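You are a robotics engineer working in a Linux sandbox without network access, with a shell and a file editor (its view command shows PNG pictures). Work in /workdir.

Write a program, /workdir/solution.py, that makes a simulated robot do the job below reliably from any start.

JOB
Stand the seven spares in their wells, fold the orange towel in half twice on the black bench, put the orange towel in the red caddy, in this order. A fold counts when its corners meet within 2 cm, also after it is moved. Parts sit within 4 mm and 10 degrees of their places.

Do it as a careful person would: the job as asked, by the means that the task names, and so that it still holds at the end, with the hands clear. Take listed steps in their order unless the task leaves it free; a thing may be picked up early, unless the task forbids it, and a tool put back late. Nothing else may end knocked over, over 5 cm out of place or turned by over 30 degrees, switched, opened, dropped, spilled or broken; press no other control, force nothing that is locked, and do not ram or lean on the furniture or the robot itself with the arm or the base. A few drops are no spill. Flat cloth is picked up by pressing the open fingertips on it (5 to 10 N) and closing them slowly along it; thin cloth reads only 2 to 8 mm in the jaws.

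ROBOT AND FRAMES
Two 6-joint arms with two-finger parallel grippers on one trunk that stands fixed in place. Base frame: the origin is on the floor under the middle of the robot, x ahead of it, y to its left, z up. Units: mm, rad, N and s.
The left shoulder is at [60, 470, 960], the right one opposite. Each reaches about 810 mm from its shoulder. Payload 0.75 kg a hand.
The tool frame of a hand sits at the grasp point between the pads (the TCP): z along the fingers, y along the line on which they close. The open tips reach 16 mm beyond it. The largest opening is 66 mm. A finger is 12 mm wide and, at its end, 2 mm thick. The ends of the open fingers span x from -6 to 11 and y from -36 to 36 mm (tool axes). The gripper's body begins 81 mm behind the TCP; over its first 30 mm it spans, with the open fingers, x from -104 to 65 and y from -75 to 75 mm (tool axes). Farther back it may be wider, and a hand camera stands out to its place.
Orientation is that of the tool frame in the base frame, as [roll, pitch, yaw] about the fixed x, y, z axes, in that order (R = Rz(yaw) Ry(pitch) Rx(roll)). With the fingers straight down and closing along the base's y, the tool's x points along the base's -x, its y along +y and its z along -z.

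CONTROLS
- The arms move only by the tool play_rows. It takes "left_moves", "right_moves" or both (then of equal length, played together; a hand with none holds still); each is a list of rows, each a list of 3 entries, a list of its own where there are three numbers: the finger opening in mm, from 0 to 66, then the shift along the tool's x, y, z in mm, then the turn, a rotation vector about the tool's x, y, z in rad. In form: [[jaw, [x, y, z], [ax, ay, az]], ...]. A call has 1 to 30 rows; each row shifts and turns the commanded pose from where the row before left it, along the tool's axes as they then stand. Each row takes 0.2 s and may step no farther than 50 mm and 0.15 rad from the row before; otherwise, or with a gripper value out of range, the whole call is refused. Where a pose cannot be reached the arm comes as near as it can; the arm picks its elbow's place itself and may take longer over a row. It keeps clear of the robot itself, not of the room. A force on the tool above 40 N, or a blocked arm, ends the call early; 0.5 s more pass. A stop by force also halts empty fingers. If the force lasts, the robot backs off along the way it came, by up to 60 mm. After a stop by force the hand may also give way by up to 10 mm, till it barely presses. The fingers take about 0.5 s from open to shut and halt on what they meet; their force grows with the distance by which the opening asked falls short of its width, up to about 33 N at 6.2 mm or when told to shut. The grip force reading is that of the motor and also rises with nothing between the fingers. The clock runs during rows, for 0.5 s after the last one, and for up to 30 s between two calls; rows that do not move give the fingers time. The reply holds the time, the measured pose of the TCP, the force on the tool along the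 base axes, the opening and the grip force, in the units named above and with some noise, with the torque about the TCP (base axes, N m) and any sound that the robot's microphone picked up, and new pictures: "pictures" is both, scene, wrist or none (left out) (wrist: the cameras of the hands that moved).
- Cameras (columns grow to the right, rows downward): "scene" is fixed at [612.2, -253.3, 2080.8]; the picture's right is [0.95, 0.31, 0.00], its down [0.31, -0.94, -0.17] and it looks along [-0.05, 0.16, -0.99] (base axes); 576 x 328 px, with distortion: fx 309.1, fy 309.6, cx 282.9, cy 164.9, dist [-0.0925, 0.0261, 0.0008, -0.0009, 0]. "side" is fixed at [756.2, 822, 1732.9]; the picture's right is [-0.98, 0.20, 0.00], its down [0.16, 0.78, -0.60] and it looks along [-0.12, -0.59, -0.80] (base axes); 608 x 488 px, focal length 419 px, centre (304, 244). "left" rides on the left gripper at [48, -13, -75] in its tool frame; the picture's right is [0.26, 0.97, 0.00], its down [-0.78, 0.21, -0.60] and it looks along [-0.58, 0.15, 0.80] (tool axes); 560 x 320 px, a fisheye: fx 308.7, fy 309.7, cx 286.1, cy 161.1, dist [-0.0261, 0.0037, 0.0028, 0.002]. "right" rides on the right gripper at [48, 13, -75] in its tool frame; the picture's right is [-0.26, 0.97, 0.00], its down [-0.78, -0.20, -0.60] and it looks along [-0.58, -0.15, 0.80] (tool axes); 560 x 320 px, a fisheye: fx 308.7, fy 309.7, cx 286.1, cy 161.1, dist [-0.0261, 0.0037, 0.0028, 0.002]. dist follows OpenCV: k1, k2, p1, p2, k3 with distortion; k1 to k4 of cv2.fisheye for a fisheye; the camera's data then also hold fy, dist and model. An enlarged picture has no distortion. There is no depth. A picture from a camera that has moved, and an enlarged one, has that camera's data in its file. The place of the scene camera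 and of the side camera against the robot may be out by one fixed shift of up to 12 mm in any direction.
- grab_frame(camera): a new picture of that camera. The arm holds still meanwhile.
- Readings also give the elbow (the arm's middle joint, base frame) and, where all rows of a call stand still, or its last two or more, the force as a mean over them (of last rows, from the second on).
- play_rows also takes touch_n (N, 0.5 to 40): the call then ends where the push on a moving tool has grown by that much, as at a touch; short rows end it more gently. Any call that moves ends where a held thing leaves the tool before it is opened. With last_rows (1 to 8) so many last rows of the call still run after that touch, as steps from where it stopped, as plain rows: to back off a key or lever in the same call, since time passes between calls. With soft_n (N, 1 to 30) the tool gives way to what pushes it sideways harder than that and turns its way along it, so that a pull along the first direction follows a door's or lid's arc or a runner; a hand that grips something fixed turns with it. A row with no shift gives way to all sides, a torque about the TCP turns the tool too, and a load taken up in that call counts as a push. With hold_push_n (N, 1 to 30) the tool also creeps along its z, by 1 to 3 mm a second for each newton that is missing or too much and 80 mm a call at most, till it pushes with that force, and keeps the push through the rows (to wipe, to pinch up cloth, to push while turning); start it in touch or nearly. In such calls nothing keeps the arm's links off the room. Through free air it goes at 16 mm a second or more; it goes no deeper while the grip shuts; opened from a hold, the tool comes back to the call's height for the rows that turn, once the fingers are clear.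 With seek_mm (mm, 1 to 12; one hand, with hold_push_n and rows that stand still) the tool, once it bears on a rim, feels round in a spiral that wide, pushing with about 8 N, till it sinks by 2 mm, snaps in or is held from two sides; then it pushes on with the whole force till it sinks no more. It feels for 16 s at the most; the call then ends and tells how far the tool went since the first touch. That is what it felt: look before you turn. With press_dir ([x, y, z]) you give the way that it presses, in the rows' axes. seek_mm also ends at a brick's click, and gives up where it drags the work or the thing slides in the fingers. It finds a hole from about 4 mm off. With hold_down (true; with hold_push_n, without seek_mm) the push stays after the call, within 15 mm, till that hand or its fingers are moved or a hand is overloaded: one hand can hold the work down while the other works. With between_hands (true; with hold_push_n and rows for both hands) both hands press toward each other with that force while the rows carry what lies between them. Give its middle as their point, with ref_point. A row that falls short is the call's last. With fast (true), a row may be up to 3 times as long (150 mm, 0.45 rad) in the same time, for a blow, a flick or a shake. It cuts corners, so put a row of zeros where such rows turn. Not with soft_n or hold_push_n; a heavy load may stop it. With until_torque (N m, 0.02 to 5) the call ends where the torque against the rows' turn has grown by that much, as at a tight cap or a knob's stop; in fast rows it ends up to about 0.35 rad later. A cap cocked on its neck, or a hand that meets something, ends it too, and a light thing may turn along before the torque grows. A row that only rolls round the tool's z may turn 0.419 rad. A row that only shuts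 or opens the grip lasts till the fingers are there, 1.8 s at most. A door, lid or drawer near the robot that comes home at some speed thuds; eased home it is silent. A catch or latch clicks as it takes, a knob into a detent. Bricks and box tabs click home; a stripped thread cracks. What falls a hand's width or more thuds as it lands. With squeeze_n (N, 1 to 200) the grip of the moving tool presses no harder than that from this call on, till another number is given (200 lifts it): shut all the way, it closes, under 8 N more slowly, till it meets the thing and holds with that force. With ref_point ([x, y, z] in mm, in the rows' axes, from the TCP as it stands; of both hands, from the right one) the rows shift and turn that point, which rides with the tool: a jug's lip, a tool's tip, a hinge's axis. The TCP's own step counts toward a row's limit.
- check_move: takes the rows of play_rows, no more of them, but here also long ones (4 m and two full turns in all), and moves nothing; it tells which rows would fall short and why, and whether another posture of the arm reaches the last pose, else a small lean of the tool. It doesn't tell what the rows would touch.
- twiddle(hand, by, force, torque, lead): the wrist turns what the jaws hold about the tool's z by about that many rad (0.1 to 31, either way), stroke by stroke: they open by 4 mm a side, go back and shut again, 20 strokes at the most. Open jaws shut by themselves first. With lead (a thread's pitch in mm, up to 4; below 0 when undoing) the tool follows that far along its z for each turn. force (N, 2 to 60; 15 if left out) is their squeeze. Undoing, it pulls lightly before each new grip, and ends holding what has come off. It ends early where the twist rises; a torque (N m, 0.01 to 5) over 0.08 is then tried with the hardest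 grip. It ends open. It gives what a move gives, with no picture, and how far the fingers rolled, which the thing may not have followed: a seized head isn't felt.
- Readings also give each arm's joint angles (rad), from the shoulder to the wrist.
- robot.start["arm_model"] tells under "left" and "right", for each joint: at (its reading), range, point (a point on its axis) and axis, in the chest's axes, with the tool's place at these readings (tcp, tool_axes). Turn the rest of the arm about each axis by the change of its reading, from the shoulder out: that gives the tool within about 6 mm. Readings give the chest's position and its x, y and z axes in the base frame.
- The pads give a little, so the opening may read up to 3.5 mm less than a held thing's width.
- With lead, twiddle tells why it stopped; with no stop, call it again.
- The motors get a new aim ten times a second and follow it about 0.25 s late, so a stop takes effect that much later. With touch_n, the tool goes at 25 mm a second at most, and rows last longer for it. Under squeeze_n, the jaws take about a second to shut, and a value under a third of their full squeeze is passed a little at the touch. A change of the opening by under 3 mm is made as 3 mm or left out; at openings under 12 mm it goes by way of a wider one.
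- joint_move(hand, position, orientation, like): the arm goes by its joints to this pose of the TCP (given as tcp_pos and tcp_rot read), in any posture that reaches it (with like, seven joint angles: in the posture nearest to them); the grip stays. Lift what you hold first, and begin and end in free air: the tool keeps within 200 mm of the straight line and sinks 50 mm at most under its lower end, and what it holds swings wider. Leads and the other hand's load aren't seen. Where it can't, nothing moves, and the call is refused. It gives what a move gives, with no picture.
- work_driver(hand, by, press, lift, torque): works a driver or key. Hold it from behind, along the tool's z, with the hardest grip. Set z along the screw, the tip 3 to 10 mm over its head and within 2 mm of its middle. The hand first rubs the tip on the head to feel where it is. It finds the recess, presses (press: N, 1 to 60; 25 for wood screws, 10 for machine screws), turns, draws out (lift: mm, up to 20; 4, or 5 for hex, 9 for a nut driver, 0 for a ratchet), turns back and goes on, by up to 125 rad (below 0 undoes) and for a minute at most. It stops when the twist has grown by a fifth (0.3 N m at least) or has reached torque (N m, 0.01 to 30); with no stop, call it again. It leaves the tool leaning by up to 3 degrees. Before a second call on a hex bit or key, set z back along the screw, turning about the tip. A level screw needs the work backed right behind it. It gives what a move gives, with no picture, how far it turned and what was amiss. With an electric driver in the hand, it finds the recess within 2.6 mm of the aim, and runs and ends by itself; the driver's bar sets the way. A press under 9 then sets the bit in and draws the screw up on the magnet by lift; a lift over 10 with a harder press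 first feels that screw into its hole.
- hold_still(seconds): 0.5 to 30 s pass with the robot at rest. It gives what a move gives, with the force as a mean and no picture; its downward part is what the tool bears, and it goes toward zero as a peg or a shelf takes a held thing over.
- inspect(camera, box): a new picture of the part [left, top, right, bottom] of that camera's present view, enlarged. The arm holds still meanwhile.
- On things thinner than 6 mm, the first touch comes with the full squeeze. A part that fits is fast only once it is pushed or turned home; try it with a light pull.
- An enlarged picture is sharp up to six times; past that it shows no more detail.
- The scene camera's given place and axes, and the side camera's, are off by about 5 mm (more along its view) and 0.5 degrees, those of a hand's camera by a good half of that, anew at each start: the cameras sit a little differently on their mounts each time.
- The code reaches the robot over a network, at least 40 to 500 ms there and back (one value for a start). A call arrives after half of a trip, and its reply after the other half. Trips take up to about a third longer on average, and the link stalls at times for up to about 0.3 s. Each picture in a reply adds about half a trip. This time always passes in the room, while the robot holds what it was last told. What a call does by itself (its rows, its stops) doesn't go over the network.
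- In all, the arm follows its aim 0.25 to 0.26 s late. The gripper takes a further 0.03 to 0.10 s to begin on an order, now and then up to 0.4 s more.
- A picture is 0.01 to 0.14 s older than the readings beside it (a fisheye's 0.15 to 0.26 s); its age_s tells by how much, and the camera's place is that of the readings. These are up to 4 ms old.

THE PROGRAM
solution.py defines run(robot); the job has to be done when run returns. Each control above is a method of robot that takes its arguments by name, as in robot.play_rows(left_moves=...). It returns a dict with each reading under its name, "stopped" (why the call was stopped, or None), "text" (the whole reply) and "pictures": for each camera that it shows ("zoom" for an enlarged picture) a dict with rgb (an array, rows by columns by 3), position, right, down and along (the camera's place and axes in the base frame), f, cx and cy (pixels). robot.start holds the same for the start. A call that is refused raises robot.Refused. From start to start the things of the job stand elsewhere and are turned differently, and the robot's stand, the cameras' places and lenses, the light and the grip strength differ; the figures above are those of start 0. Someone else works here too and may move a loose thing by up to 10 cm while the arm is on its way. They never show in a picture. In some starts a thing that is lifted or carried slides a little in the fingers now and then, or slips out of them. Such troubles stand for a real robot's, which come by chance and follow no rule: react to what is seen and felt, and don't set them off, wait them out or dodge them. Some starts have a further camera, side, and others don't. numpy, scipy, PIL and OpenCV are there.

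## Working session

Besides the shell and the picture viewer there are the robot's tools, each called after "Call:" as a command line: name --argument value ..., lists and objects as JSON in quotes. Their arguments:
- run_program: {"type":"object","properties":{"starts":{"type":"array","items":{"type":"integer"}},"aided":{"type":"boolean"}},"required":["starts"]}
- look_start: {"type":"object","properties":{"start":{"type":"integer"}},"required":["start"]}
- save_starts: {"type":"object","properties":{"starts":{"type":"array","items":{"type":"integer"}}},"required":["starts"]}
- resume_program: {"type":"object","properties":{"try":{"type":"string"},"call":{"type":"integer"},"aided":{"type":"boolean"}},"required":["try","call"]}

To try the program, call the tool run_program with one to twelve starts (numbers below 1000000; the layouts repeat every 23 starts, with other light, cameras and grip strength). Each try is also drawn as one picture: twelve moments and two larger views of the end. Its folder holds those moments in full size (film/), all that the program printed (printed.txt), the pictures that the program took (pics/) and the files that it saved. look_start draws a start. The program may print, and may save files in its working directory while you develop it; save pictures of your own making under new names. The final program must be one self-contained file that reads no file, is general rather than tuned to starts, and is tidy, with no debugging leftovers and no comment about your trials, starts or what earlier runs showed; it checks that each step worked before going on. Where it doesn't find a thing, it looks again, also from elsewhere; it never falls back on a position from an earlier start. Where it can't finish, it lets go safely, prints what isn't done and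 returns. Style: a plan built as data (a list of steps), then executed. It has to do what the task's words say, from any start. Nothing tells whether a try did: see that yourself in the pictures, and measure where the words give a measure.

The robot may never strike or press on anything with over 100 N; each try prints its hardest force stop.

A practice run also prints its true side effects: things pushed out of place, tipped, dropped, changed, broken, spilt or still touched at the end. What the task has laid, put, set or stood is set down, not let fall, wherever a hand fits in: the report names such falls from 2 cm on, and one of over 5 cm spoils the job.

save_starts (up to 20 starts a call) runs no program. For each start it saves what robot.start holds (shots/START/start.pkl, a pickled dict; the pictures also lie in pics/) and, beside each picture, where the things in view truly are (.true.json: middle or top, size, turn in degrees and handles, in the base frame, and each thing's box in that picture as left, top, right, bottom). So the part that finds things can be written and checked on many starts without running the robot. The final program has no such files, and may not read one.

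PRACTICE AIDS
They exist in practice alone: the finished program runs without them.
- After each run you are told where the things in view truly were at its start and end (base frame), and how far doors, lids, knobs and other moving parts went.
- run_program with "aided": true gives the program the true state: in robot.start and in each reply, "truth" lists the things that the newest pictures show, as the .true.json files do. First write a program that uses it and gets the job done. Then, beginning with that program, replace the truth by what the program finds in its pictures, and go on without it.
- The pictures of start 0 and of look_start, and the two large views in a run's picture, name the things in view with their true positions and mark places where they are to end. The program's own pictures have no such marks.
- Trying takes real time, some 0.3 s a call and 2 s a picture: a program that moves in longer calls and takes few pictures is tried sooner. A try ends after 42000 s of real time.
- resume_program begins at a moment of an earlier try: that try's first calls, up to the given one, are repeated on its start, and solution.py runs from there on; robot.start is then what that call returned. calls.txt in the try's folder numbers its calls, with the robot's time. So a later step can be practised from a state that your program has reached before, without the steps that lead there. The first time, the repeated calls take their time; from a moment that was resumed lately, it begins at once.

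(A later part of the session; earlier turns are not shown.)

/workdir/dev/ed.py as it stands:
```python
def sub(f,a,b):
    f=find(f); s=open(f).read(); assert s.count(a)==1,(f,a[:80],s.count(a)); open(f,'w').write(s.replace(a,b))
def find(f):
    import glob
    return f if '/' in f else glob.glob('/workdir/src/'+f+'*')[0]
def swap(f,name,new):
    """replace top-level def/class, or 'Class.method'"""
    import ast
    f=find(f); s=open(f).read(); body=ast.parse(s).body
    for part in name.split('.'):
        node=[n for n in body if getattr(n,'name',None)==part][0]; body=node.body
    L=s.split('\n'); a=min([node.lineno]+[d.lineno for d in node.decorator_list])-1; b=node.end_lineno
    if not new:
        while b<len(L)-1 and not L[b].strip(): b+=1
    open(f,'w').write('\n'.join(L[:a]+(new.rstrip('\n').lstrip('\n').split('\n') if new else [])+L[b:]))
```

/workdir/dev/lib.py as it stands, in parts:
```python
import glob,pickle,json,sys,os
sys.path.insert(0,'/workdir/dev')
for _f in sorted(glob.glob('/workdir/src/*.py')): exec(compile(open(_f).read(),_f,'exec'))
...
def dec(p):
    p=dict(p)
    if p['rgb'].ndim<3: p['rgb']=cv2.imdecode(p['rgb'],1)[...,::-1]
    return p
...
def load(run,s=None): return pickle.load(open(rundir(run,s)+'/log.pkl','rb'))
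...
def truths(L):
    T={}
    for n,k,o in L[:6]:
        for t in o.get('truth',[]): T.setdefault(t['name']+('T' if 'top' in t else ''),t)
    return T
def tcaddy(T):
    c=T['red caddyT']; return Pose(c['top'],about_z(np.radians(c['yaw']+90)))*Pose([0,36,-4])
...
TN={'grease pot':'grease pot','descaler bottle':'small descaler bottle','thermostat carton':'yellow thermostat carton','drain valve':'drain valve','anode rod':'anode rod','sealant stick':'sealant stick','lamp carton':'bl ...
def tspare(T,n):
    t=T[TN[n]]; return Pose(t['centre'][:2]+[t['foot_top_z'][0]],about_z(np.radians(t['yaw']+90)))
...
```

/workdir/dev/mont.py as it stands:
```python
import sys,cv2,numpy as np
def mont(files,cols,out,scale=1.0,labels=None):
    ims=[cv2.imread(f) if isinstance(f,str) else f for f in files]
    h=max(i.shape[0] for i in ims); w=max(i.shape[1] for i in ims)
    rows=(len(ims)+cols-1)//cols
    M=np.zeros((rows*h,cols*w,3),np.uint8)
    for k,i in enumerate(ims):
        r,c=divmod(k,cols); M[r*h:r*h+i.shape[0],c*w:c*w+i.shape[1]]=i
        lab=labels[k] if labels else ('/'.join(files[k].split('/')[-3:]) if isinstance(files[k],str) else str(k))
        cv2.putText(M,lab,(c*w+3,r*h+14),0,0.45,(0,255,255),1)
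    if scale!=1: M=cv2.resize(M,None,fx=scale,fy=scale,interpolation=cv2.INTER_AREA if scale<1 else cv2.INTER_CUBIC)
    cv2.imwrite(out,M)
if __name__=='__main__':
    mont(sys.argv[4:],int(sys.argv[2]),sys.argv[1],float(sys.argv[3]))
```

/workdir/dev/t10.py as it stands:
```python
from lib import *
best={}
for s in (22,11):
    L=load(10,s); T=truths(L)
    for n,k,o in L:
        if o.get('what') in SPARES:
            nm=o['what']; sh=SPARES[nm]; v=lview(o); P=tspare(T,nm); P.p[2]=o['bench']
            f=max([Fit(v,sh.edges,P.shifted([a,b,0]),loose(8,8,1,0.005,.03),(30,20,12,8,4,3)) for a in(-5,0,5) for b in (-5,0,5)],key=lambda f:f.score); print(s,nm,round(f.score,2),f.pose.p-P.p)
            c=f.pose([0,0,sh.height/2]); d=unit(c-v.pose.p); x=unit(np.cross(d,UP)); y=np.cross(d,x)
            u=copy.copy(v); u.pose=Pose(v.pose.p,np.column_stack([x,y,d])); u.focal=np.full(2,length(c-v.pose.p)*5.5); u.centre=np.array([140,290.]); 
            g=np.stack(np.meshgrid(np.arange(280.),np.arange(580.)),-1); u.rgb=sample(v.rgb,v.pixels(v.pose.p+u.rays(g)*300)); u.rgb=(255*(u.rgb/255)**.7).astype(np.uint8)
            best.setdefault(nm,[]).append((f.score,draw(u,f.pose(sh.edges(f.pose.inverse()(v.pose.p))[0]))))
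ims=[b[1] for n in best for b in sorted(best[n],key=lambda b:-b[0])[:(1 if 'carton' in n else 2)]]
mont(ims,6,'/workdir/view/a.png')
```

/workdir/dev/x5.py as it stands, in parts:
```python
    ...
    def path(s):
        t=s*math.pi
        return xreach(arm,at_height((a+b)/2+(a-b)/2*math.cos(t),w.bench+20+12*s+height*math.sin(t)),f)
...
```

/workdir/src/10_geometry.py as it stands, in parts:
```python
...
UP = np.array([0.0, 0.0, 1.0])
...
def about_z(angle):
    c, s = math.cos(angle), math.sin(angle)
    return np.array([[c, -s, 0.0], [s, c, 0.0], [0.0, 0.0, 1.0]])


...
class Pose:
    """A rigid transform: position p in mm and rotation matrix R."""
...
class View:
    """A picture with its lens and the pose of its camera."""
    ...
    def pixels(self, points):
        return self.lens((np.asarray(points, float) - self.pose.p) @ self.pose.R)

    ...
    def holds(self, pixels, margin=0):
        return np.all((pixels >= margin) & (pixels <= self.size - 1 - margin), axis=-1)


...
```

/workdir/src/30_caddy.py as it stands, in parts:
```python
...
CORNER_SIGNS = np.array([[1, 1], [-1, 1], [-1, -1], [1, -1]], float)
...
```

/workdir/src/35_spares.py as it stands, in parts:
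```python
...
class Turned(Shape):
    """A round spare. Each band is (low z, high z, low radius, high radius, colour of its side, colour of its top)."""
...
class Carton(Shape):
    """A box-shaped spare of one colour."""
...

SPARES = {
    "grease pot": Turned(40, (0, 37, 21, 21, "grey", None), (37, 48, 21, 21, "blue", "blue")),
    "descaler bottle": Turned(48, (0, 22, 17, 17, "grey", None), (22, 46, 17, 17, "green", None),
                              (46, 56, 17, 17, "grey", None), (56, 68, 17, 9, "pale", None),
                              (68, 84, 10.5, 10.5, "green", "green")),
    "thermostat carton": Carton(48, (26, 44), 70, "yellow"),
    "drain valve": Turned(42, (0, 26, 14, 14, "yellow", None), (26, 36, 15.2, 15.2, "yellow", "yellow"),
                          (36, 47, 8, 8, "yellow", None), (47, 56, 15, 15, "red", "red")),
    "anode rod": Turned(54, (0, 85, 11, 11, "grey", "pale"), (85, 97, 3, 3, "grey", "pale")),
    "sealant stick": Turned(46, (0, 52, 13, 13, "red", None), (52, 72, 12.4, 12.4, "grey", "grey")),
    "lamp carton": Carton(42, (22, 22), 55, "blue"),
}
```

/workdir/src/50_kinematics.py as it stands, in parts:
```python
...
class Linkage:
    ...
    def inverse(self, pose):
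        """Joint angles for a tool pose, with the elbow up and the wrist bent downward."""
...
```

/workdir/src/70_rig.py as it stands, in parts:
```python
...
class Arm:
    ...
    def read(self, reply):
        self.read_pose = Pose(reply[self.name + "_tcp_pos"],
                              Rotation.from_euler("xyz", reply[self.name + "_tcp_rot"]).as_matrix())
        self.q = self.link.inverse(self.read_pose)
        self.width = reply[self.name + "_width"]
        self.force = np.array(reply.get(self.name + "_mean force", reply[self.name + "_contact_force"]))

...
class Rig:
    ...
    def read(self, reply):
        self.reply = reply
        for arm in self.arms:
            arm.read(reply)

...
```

View /workdir/start0/pics/000_side.png

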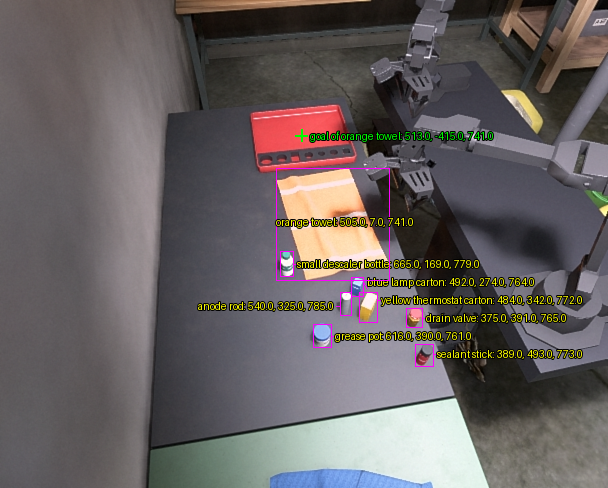

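```bash
cd /workdir; cat > /tmp/e.py <<'EOF'
import sys; sys.path.insert(0,'/workdir/dev')
from ed import *
f=find('35'); s=open(f).read()
i=s.index('SPARES = {')
s=s[:i]+'''SPARES = {
    "grease pot": Turned(40, (1, 37, 20.3, 20.3, "grey", None), (37, 47.3, 21, 21, "blue", "blue")),
    "descaler bottle": Turned(48, (1, 23, 17, 17, "grey", None), (23, 49, 17, 17, "green", None),
                              (49, 55.5, 17, 17, "grey", None), (55.5, 70, 17, 9, "pale", None),
                              (70, 83.5, 10.3, 10.3, "green", "green")),
    "thermostat carton": Carton(48, (26, 44), 70, "yellow"),
    "drain valve": Turned(42, (1, 26, 14, 14, "yellow", None), (26, 38, 15.2, 15.2, "yellow", "yellow"),
                          (38, 48, 3, 3, "yellow", None), (48, 55.5, 15, 15, "red", "red")),
    "anode rod": Turned(54, (1, 84, 11, 11, "grey", "pale"), (84, 97, 3, 3, "grey", "pale")),
    "sealant stick": Turned(46, (1, 52, 13, 13, "red", None), (52, 71.3, 12.5, 12.5, "grey", "grey")),
    "lamp carton": Carton(42, (22, 22), 55, "blue"),
}


'''
open(f,'w').write(s)
EOF
python3 /tmp/e.py; cd dev; python3 t10.py
```

```text
22 grease pot 0.42 [-2.96  2.14 -0.43]
22 grease pot 0.45 [-1.18  5.6  -0.61]
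22 descaler bottle 0.38 [-1.82  3.56 -0.  ]
22 descaler bottle 0.36 [-0.11  5.12 -0.39]
22 thermostat carton 0.59 [ 0.06  1.58 -1.82]
22 thermostat carton 0.65 [-1.6   1.5  -2.04]
22 drain valve 0.25 [-2.6   1.49 -0.4 ]
22 drain valve 0.35 [-2.29  5.55 -0.47]
22 anode rod 0.51 [-1.89  2.03 -0.47]
22 anode rod 0.42 [ 0.08  3.54 -1.01]
22 sealant stick 0.3 [-1.1   5.63  0.73]
22 sealant stick 0.4 [-1.44  0.11 -0.34]
22 lamp carton 0.49 [-2.96 -4.38  1.01]
22 lamp carton 0.62 [-1.92  1.27 -2.09]
11 grease pot 0.39 [ 2.92 -2.13  0.  ]
11 grease pot 0.41 [ 2.56  3.8  -0.52]
11 descaler bottle 0.35 [ 3.33  3.82 -0.84]
11 descaler bottle 0.3 [ 5.41 -0.52 -0.28]
11 thermostat carton 0.62 [ 6.74  1.78 -1.77]
11 thermostat carton 0.62 [ 6.43  0.52 -1.74]
11 drain valve 0.19 [ 1.84 -1.48  0.15]
11 drain valve 0.3 [ 3.    4.29 -0.58]
11 anode rod 0.45 [ 3.57  5.28 -1.39]
11 anode rod 0.4 [ 4.71 -0.22 -1.09]
11 sealant stick 0.38 [ 3.41 -0.34  0.06]
11 sealant stick 0.35 [ 4.51  3.96 -0.42]
11 lamp carton 0.56 [ 5.57  3.37 -1.78]
11 lamp carton 0.42 [ 4.44  0.74 -1.5 ]
```

View /workdir/view/a.png

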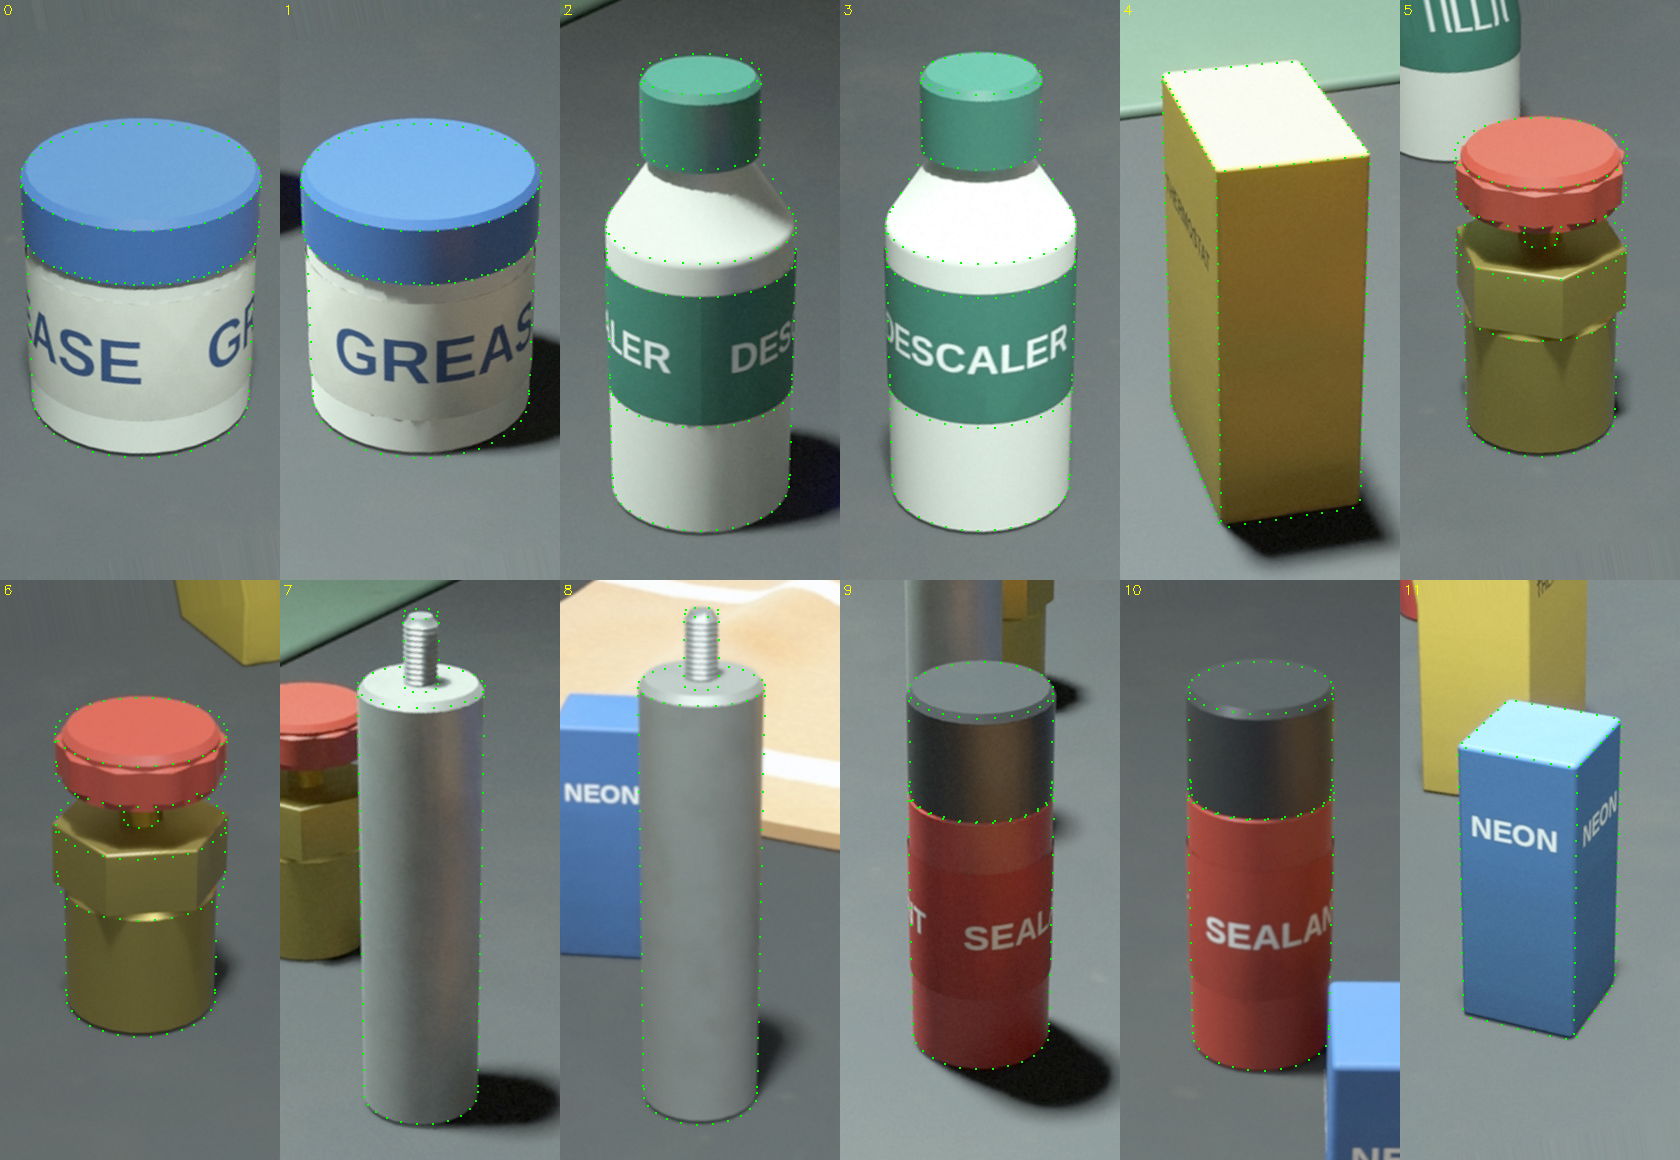

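```bash
cd /workdir; cat > /tmp/e.py <<'EOF'
import sys; sys.path.insert(0,'/workdir/dev')
from ed import *
sub('35','47.3, 21','46.8, 21'); sub('35','(70, 83.5','(70, 82.8'); sub('35','(48, 55.5, 15, 15','(48, 54.5, 15, 15'); sub('35','(1, 84, 11, 11, "grey", "pale"), (84, 97,','(1, 83.5, 11, 11, "grey", "pale"), (83.5, 96,'); sub('35','71.3','71'); sub('35','20.3, 20.3','20, 20')
EOF
python3 /tmp/e.py; cat runs/009_start21/notes.txt | cut -c1-330 | tail -22; cd dev; python3 - <<'EOF'
from lib import *
ims=[];lab=[]
for s in (1,3,4,6,19):
    L=load(6,s); k=0
    for i,(n,kw,o) in enumerate(L):
        if n=='inspect' and kw['camera']=='scene':
            k+=1
            if k in(2,): ims.append(dec(o['pictures']['zoom'])['rgb'][...,::-1]); lab.append(f'{s} {i}')
    print(s,k)
L=load(6,1); ims.append(dec(L[0][2]['pictures']['scene'])['rgb'][...,::-1]); lab.append('wide')
mont(ims,3,'/workdir/view/a.png',labels=lab)
EOF
```

```text
chest axes: [[1.0, 0.0, 0.0002], [0.0, 1.0, -0.0001], [-0.0002, 0.0001, 1.0]]
[29] up right [ 563.7 -573.1   43.6] goal [ 567.4 -573.5   58.3] F [ 4.8 -1.8 -1.8] w 7.60 22.60 None 75.30
[30] mid right [ 446.1 -695.   163. ] goal [ 446.2 -698.1  176. ] F [ 3.8 -2.  -0.8] w 7.60 22.80 None 79.00
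[32] mid ((220 -754 744) (401 -926 747) (513 -692 828) (463 -651 803)) {'top_z': 904.0, 'lies_open': 0.56}
[33] end right [ 320.4 -823.7   24.5] goal [ 321.2 -826.8   32. ] F [1.2 0.5 2.4] w 7.60 22.60 None 83.10
[37] end ((220 -754 744) (401 -926 747) (416 -854 759) (363 -722 758)) {'top_z': 778.0, 'lies_open': 0.47}
[43] fold1 ((220 -754 744) (401 -926 747) (417 -855 759) (363 -721 756)) {'top_z': 778.0, 'lies_open': 0.47}
[49] hover right [ 460.3 -848.3   29.2] goal [ 463.2 -850.9   47.2] F [ 1.5 -1.4 -1.7] w 39.50 0.00 None 111.70
[50] press right [ 464.3 -852.3   18.1] goal [ 464.4 -852.2   18.1] F [-3.   2.8  2.8] w 40.70 3.10 None 114.70
[51] closed right [ 465.9 -853.9   21. ] goal [ 466.  -853.8   21. ] F [-2.2  2.8  8.6] w 5.90 19.70 None 122.90
[51] asp_force: 19.7
right_joint angles: [-0.75, 0.946, 0.0, 1.051, -0.024, 1.091, -1.597]
right_elbow: [263.1, -660.0, 1087.0]
right joints allow a turn about the tool's z of: [4.538, -1.396]
chest position: [-0.1, 0.2, 960.1]
chest axes: [[1.0, 0.0, 0.0001], [0.0, 1.0, -0.0002], [-0.0001, 0.0002, 1.0]]
[52] up right [ 454.4 -843.    29.6] goal [ 456.5 -845.3   43.3] F [ 3.2 -3.9 -1.4] w 2.50 32.80 None 124.50
[53] mid right [ 375.8 -769.1  106.7] goal [ 376.8 -769.1  116. ] F [ 3.1 -2.4 -1.3] w 2.50 33.40 None 127.40
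[55] mid ((220 -754 744) (309 -819 792) (353 -802 809) (363 -721 757)) {'top_z': 835.0, 'lies_open': 0.32}
[56] end right [ 293.1 -691.1   29.5] goal [ 294.5 -690.4   32. ] F [-1.4  0.7  9.5] w 2.50 32.90 None 130.50
[59] end ((220 -754 744) (260 -766 750) (287 -738 750) (352 -717 757)) {'top_z': 798.0, 'lies_open': 0.21}
[65] fold2 ((220 -754 744) (260 -767 749) (284 -740 759) (358 -721 757)) {'top_z': 803.0, 'lies_open': 0.22}
1 10
3 10
4 10
6 10
19 10
```

View /workdir/view/a.png

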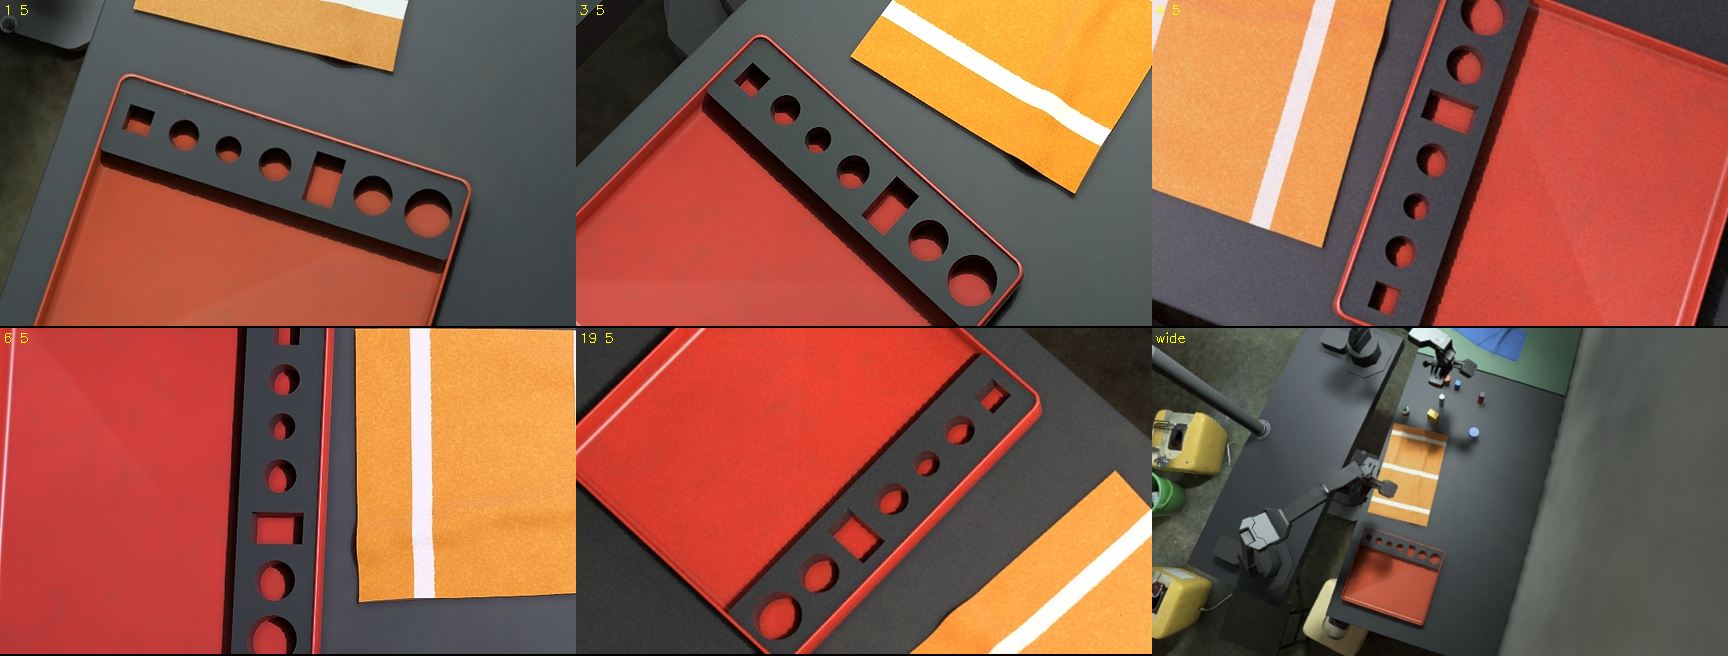

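```bash
cd /workdir/dev; python3 - <<'EOF'
from lib import *
ims=[];lab=[]
for s in (1,3,4,6,19):
    L=load(6,s); T=truths(L); best=(0,None)
    for i,(n,kw,o) in enumerate(L):
        if n=='inspect' and kw['camera']=='scene':
            v=View(dec(o['pictures']['zoom'])); c=sum(v.holds(v.pixels(tspare(T,nm).p),20) for nm in SPARES)
            if c>best[0]: best=(c,v)
    ims.append(best[1].rgb[...,::-1]); lab.append(f'{s} f{best[1].focal[0]:.0f}')
mont(ims,3,'/workdir/view/a.png',labels=lab)
EOF
```

```text
(no output)
```

View /workdir/view/a.png

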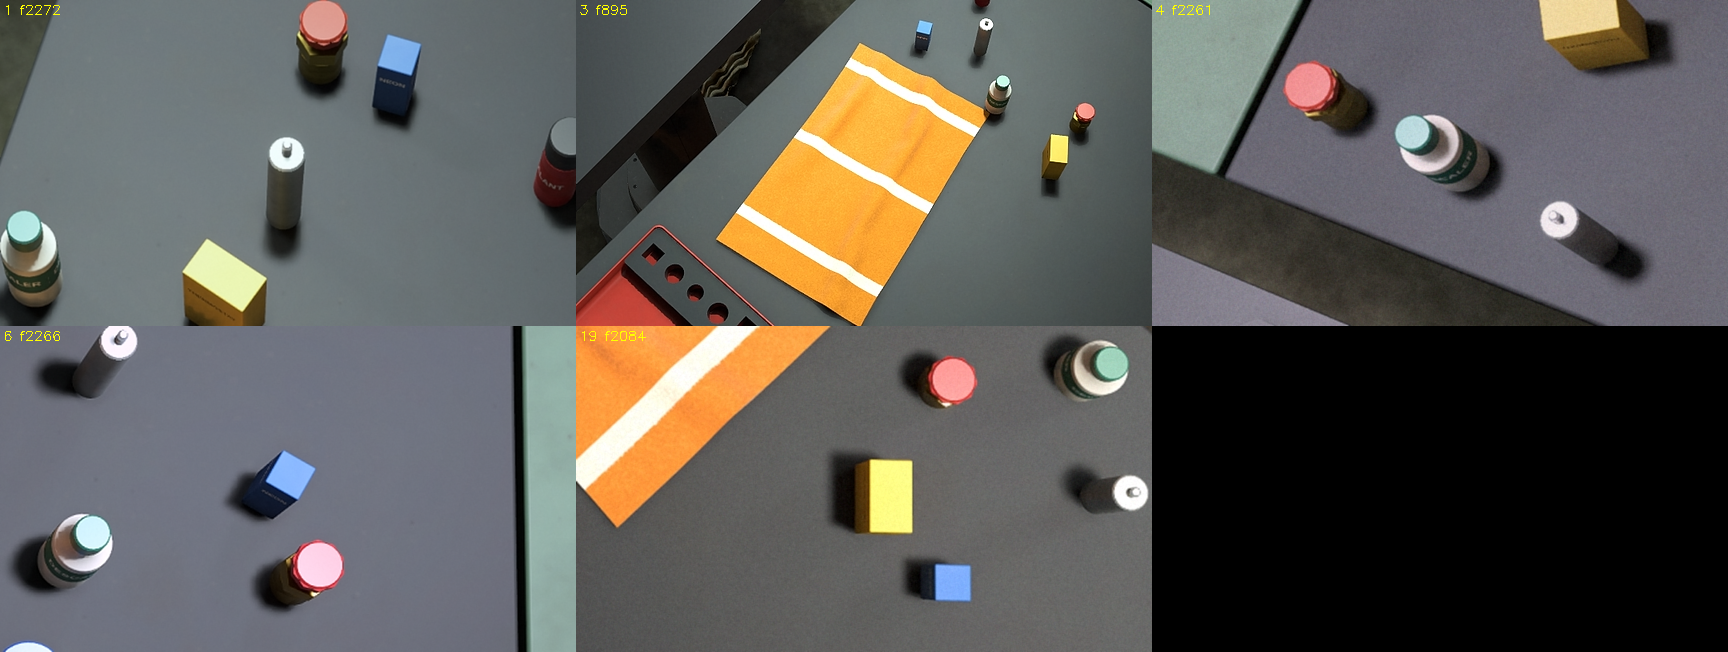

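```bash
cd /workdir/dev; cat >> lib.py <<'EOF'
def shot(s):
    T={}
    for c in('scene','side','left','right'):
        f=f'/workdir/shots/{s}/pics/000_{c}.true.json'
        if os.path.exists(f):
            for t in json.load(open(f))['things']: T.setdefault(t['name']+('T' if 'top' in t else ''),t)
    return pickle.load(open(f'/workdir/shots/{s}/start.pkl','rb')),T
EOF
python3 - <<'EOF'
from lib import *
for s in list(range(23))+[23,24]:
    st,T=shot(s); C=tcaddy(T); tw=np.array(T['orange towel']['corners'])[:,:2].astype(np.float32)
    v=View(st['pictures']['scene'])
    bc=C(np.column_stack([CORNER_SIGNS*[340,590]+[136,359],np.zeros(4)]))
    b=T['black benchT']; B=Pose(b['top'],about_z(np.radians(b['yaw']+90)))
    g=B(np.array(list(itertools.product(np.arange(-330,200,20.),np.arange(-580,590,20.),[0]))))
    best={'near':(999,),'far':(999,)}
    for x in range(150,800,5):
        for y in range(-100,100,10):
            l=B.inverse()([x,y,C.p[2]])
            if abs(l[0])>340-35: continue
            if cv2.pointPolygonTest(tw,(x,y),True)>-26: continue
            d=round(max(np.hypot(x-60,y-470),np.hypot(x-60,y+470))); k='near' if x<tw[:,0].mean() else 'far'
            best[k]=min(best[k],(d,x,y))
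    far=sorted((round(np.hypot(*(tspare(T,n).p[:2]-[60,470]))),n[:5]) for n in SPARES if TN[n] in T)[-2:]
    print(s,best,'bench',(C.inverse()*B).p[:2].round(),b['yaw']-T['red caddyT']['yaw'],b['size'],'seen %.2f'%v.holds(v.pixels(g)).mean(),sum(v.holds(v.pixels(tspare(T,n).p+UP*60),3) for n in SPARES if TN[n] in T),far)
EOF
```

```text
0 {'near': (999,), 'far': (762, 660, 0)} bench [137. 359.] 0.0 [1180.0, 680.0] seen 1.00 7 [(562, 'greas'), (676, 'desca')]
1 {'near': (999,), 'far': (708, 590, 0)} bench [136. 360.] 0.0 [1180.0, 680.0] seen 1.00 7 [(524, 'seala'), (566, 'greas')]
2 {'near': (498, 225, 0), 'far': (683, 555, 0)} bench [138. 359.] 0.0 [1180.0, 680.0] seen 0.95 7 [(502, 'therm'), (539, 'greas')]
3 {'near': (523, 290, 0), 'far': (731, 620, 0)} bench [134. 361.] 0.0 [1180.0, 680.0] seen 0.93 7 [(631, 'drain'), (658, 'therm')]
4 {'near': (521, 285, 0), 'far': (720, 605, 0)} bench [136. 360.] 0.0 [1180.0, 680.0] seen 1.00 7 [(513, 'lamp '), (644, 'seala')]
5 {'near': (502, 235, 0), 'far': (708, 590, 0)} bench [135. 360.] 0.0 [1180.0, 680.0] seen 0.99 7 [(523, 'drain'), (683, 'lamp ')]
6 {'near': (999,), 'far': (694, 570, 0)} bench [134. 360.] 0.0 [1180.0, 680.0] seen 1.00 7 [(520, 'seala'), (703, 'therm')]
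7 {'near': (515, 270, 0), 'far': (716, 600, 0)} bench [132. 361.] 0.0 [1180.0, 680.0] seen 1.00 7 [(548, 'drain'), (573, 'therm')]
8 {'near': (537, 320, 0), 'far': (743, 635, 0)} bench [135. 360.] 0.0 [1180.0, 680.0] seen 1.00 7 [(559, 'desca'), (583, 'seala')]
9 {'near': (532, 310, 0), 'far': (750, 645, 0)} bench [136. 359.] 0.0 [1180.0, 680.0] seen 0.96 7 [(505, 'lamp '), (518, 'greas')]
10 {'near': (999,), 'far': (731, 620, 0)} bench [135. 360.] 0.0 [1180.0, 680.0] seen 0.99 7 [(457, 'anode'), (481, 'therm')]
11 {'near': (552, 350, 0), 'far': (778, 680, 0)} bench [138. 359.] 0.0 [1180.0, 680.0] seen 1.00 7 [(510, 'greas'), (624, 'therm')]
12 {'near': (999,), 'far': (675, 545, 0)} bench [137. 360.] 0.0 [1180.0, 680.0] seen 1.00 7 [(494, 'anode'), (637, 'greas')]
13 {'near': (535, 315, 0), 'far': (762, 660, 0)} bench [136. 360.] 0.0 [1180.0, 680.0] seen 1.00 7 [(488, 'seala'), (550, 'drain')]
14 {'near': (999,), 'far': (712, 595, 0)} bench [138. 359.] 0.0 [1180.0, 680.0] seen 1.00 7 [(477, 'desca'), (610, 'seala')]
15 {'near': (528, 300, 0), 'far': (754, 650, 0)} bench [138. 358.] 0.0 [1180.0, 680.0] seen 1.00 7 [(552, 'greas'), (595, 'desca')]
16 {'near': (535, 315, 0), 'far': (739, 630, 0)} bench [135. 360.] 0.0 [1180.0, 680.0] seen 1.00 7 [(480, 'seala'), (560, 'therm')]
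17 {'near': (523, 290, 0), 'far': (712, 595, 0)} bench [136. 359.] 0.0 [1180.0, 680.0] seen 0.97 7 [(520, 'greas'), (610, 'desca')]
18 {'near': (513, 265, 0), 'far': (723, 610, 0)} bench [134. 360.] 0.0 [1180.0, 680.0] seen 1.00 7 [(529, 'seala'), (561, 'therm')]
19 {'near': (999,), 'far': (720, 605, 0)} bench [133. 360.] 0.0 [1180.0, 680.0] seen 1.00 7 [(575, 'greas'), (698, 'seala')]
20 {'near': (500, 230, 0), 'far': (686, 560, 0)} bench [135. 360.] 0.0 [1180.0, 680.0] seen 1.00 7 [(606, 'lamp '), (649, 'therm')]
21 {'near': (999,), 'far': (999,)} bench [133. 361.] 0.0 [1180.0, 680.0] seen 0.96 7 [(1295, 'seala'), (1370, 'greas')]
22 {'near': (999,), 'far': (727, 615, 0)} bench [136. 360.] 0.0 [1180.0, 680.0] seen 0.93 7 [(613, 'greas'), (639, 'desca')]
23 {'near': (999,), 'far': (762, 660, 0)} bench [137. 359.] 0.0 [1180.0, 680.0] seen 1.00 7 [(562, 'greas'), (676, 'desca')]
24 {'near': (999,), 'far': (708, 590, 0)} bench [136. 360.] 0.0 [1180.0, 680.0] seen 0.95 7 [(524, 'seala'), (566, 'greas')]
```

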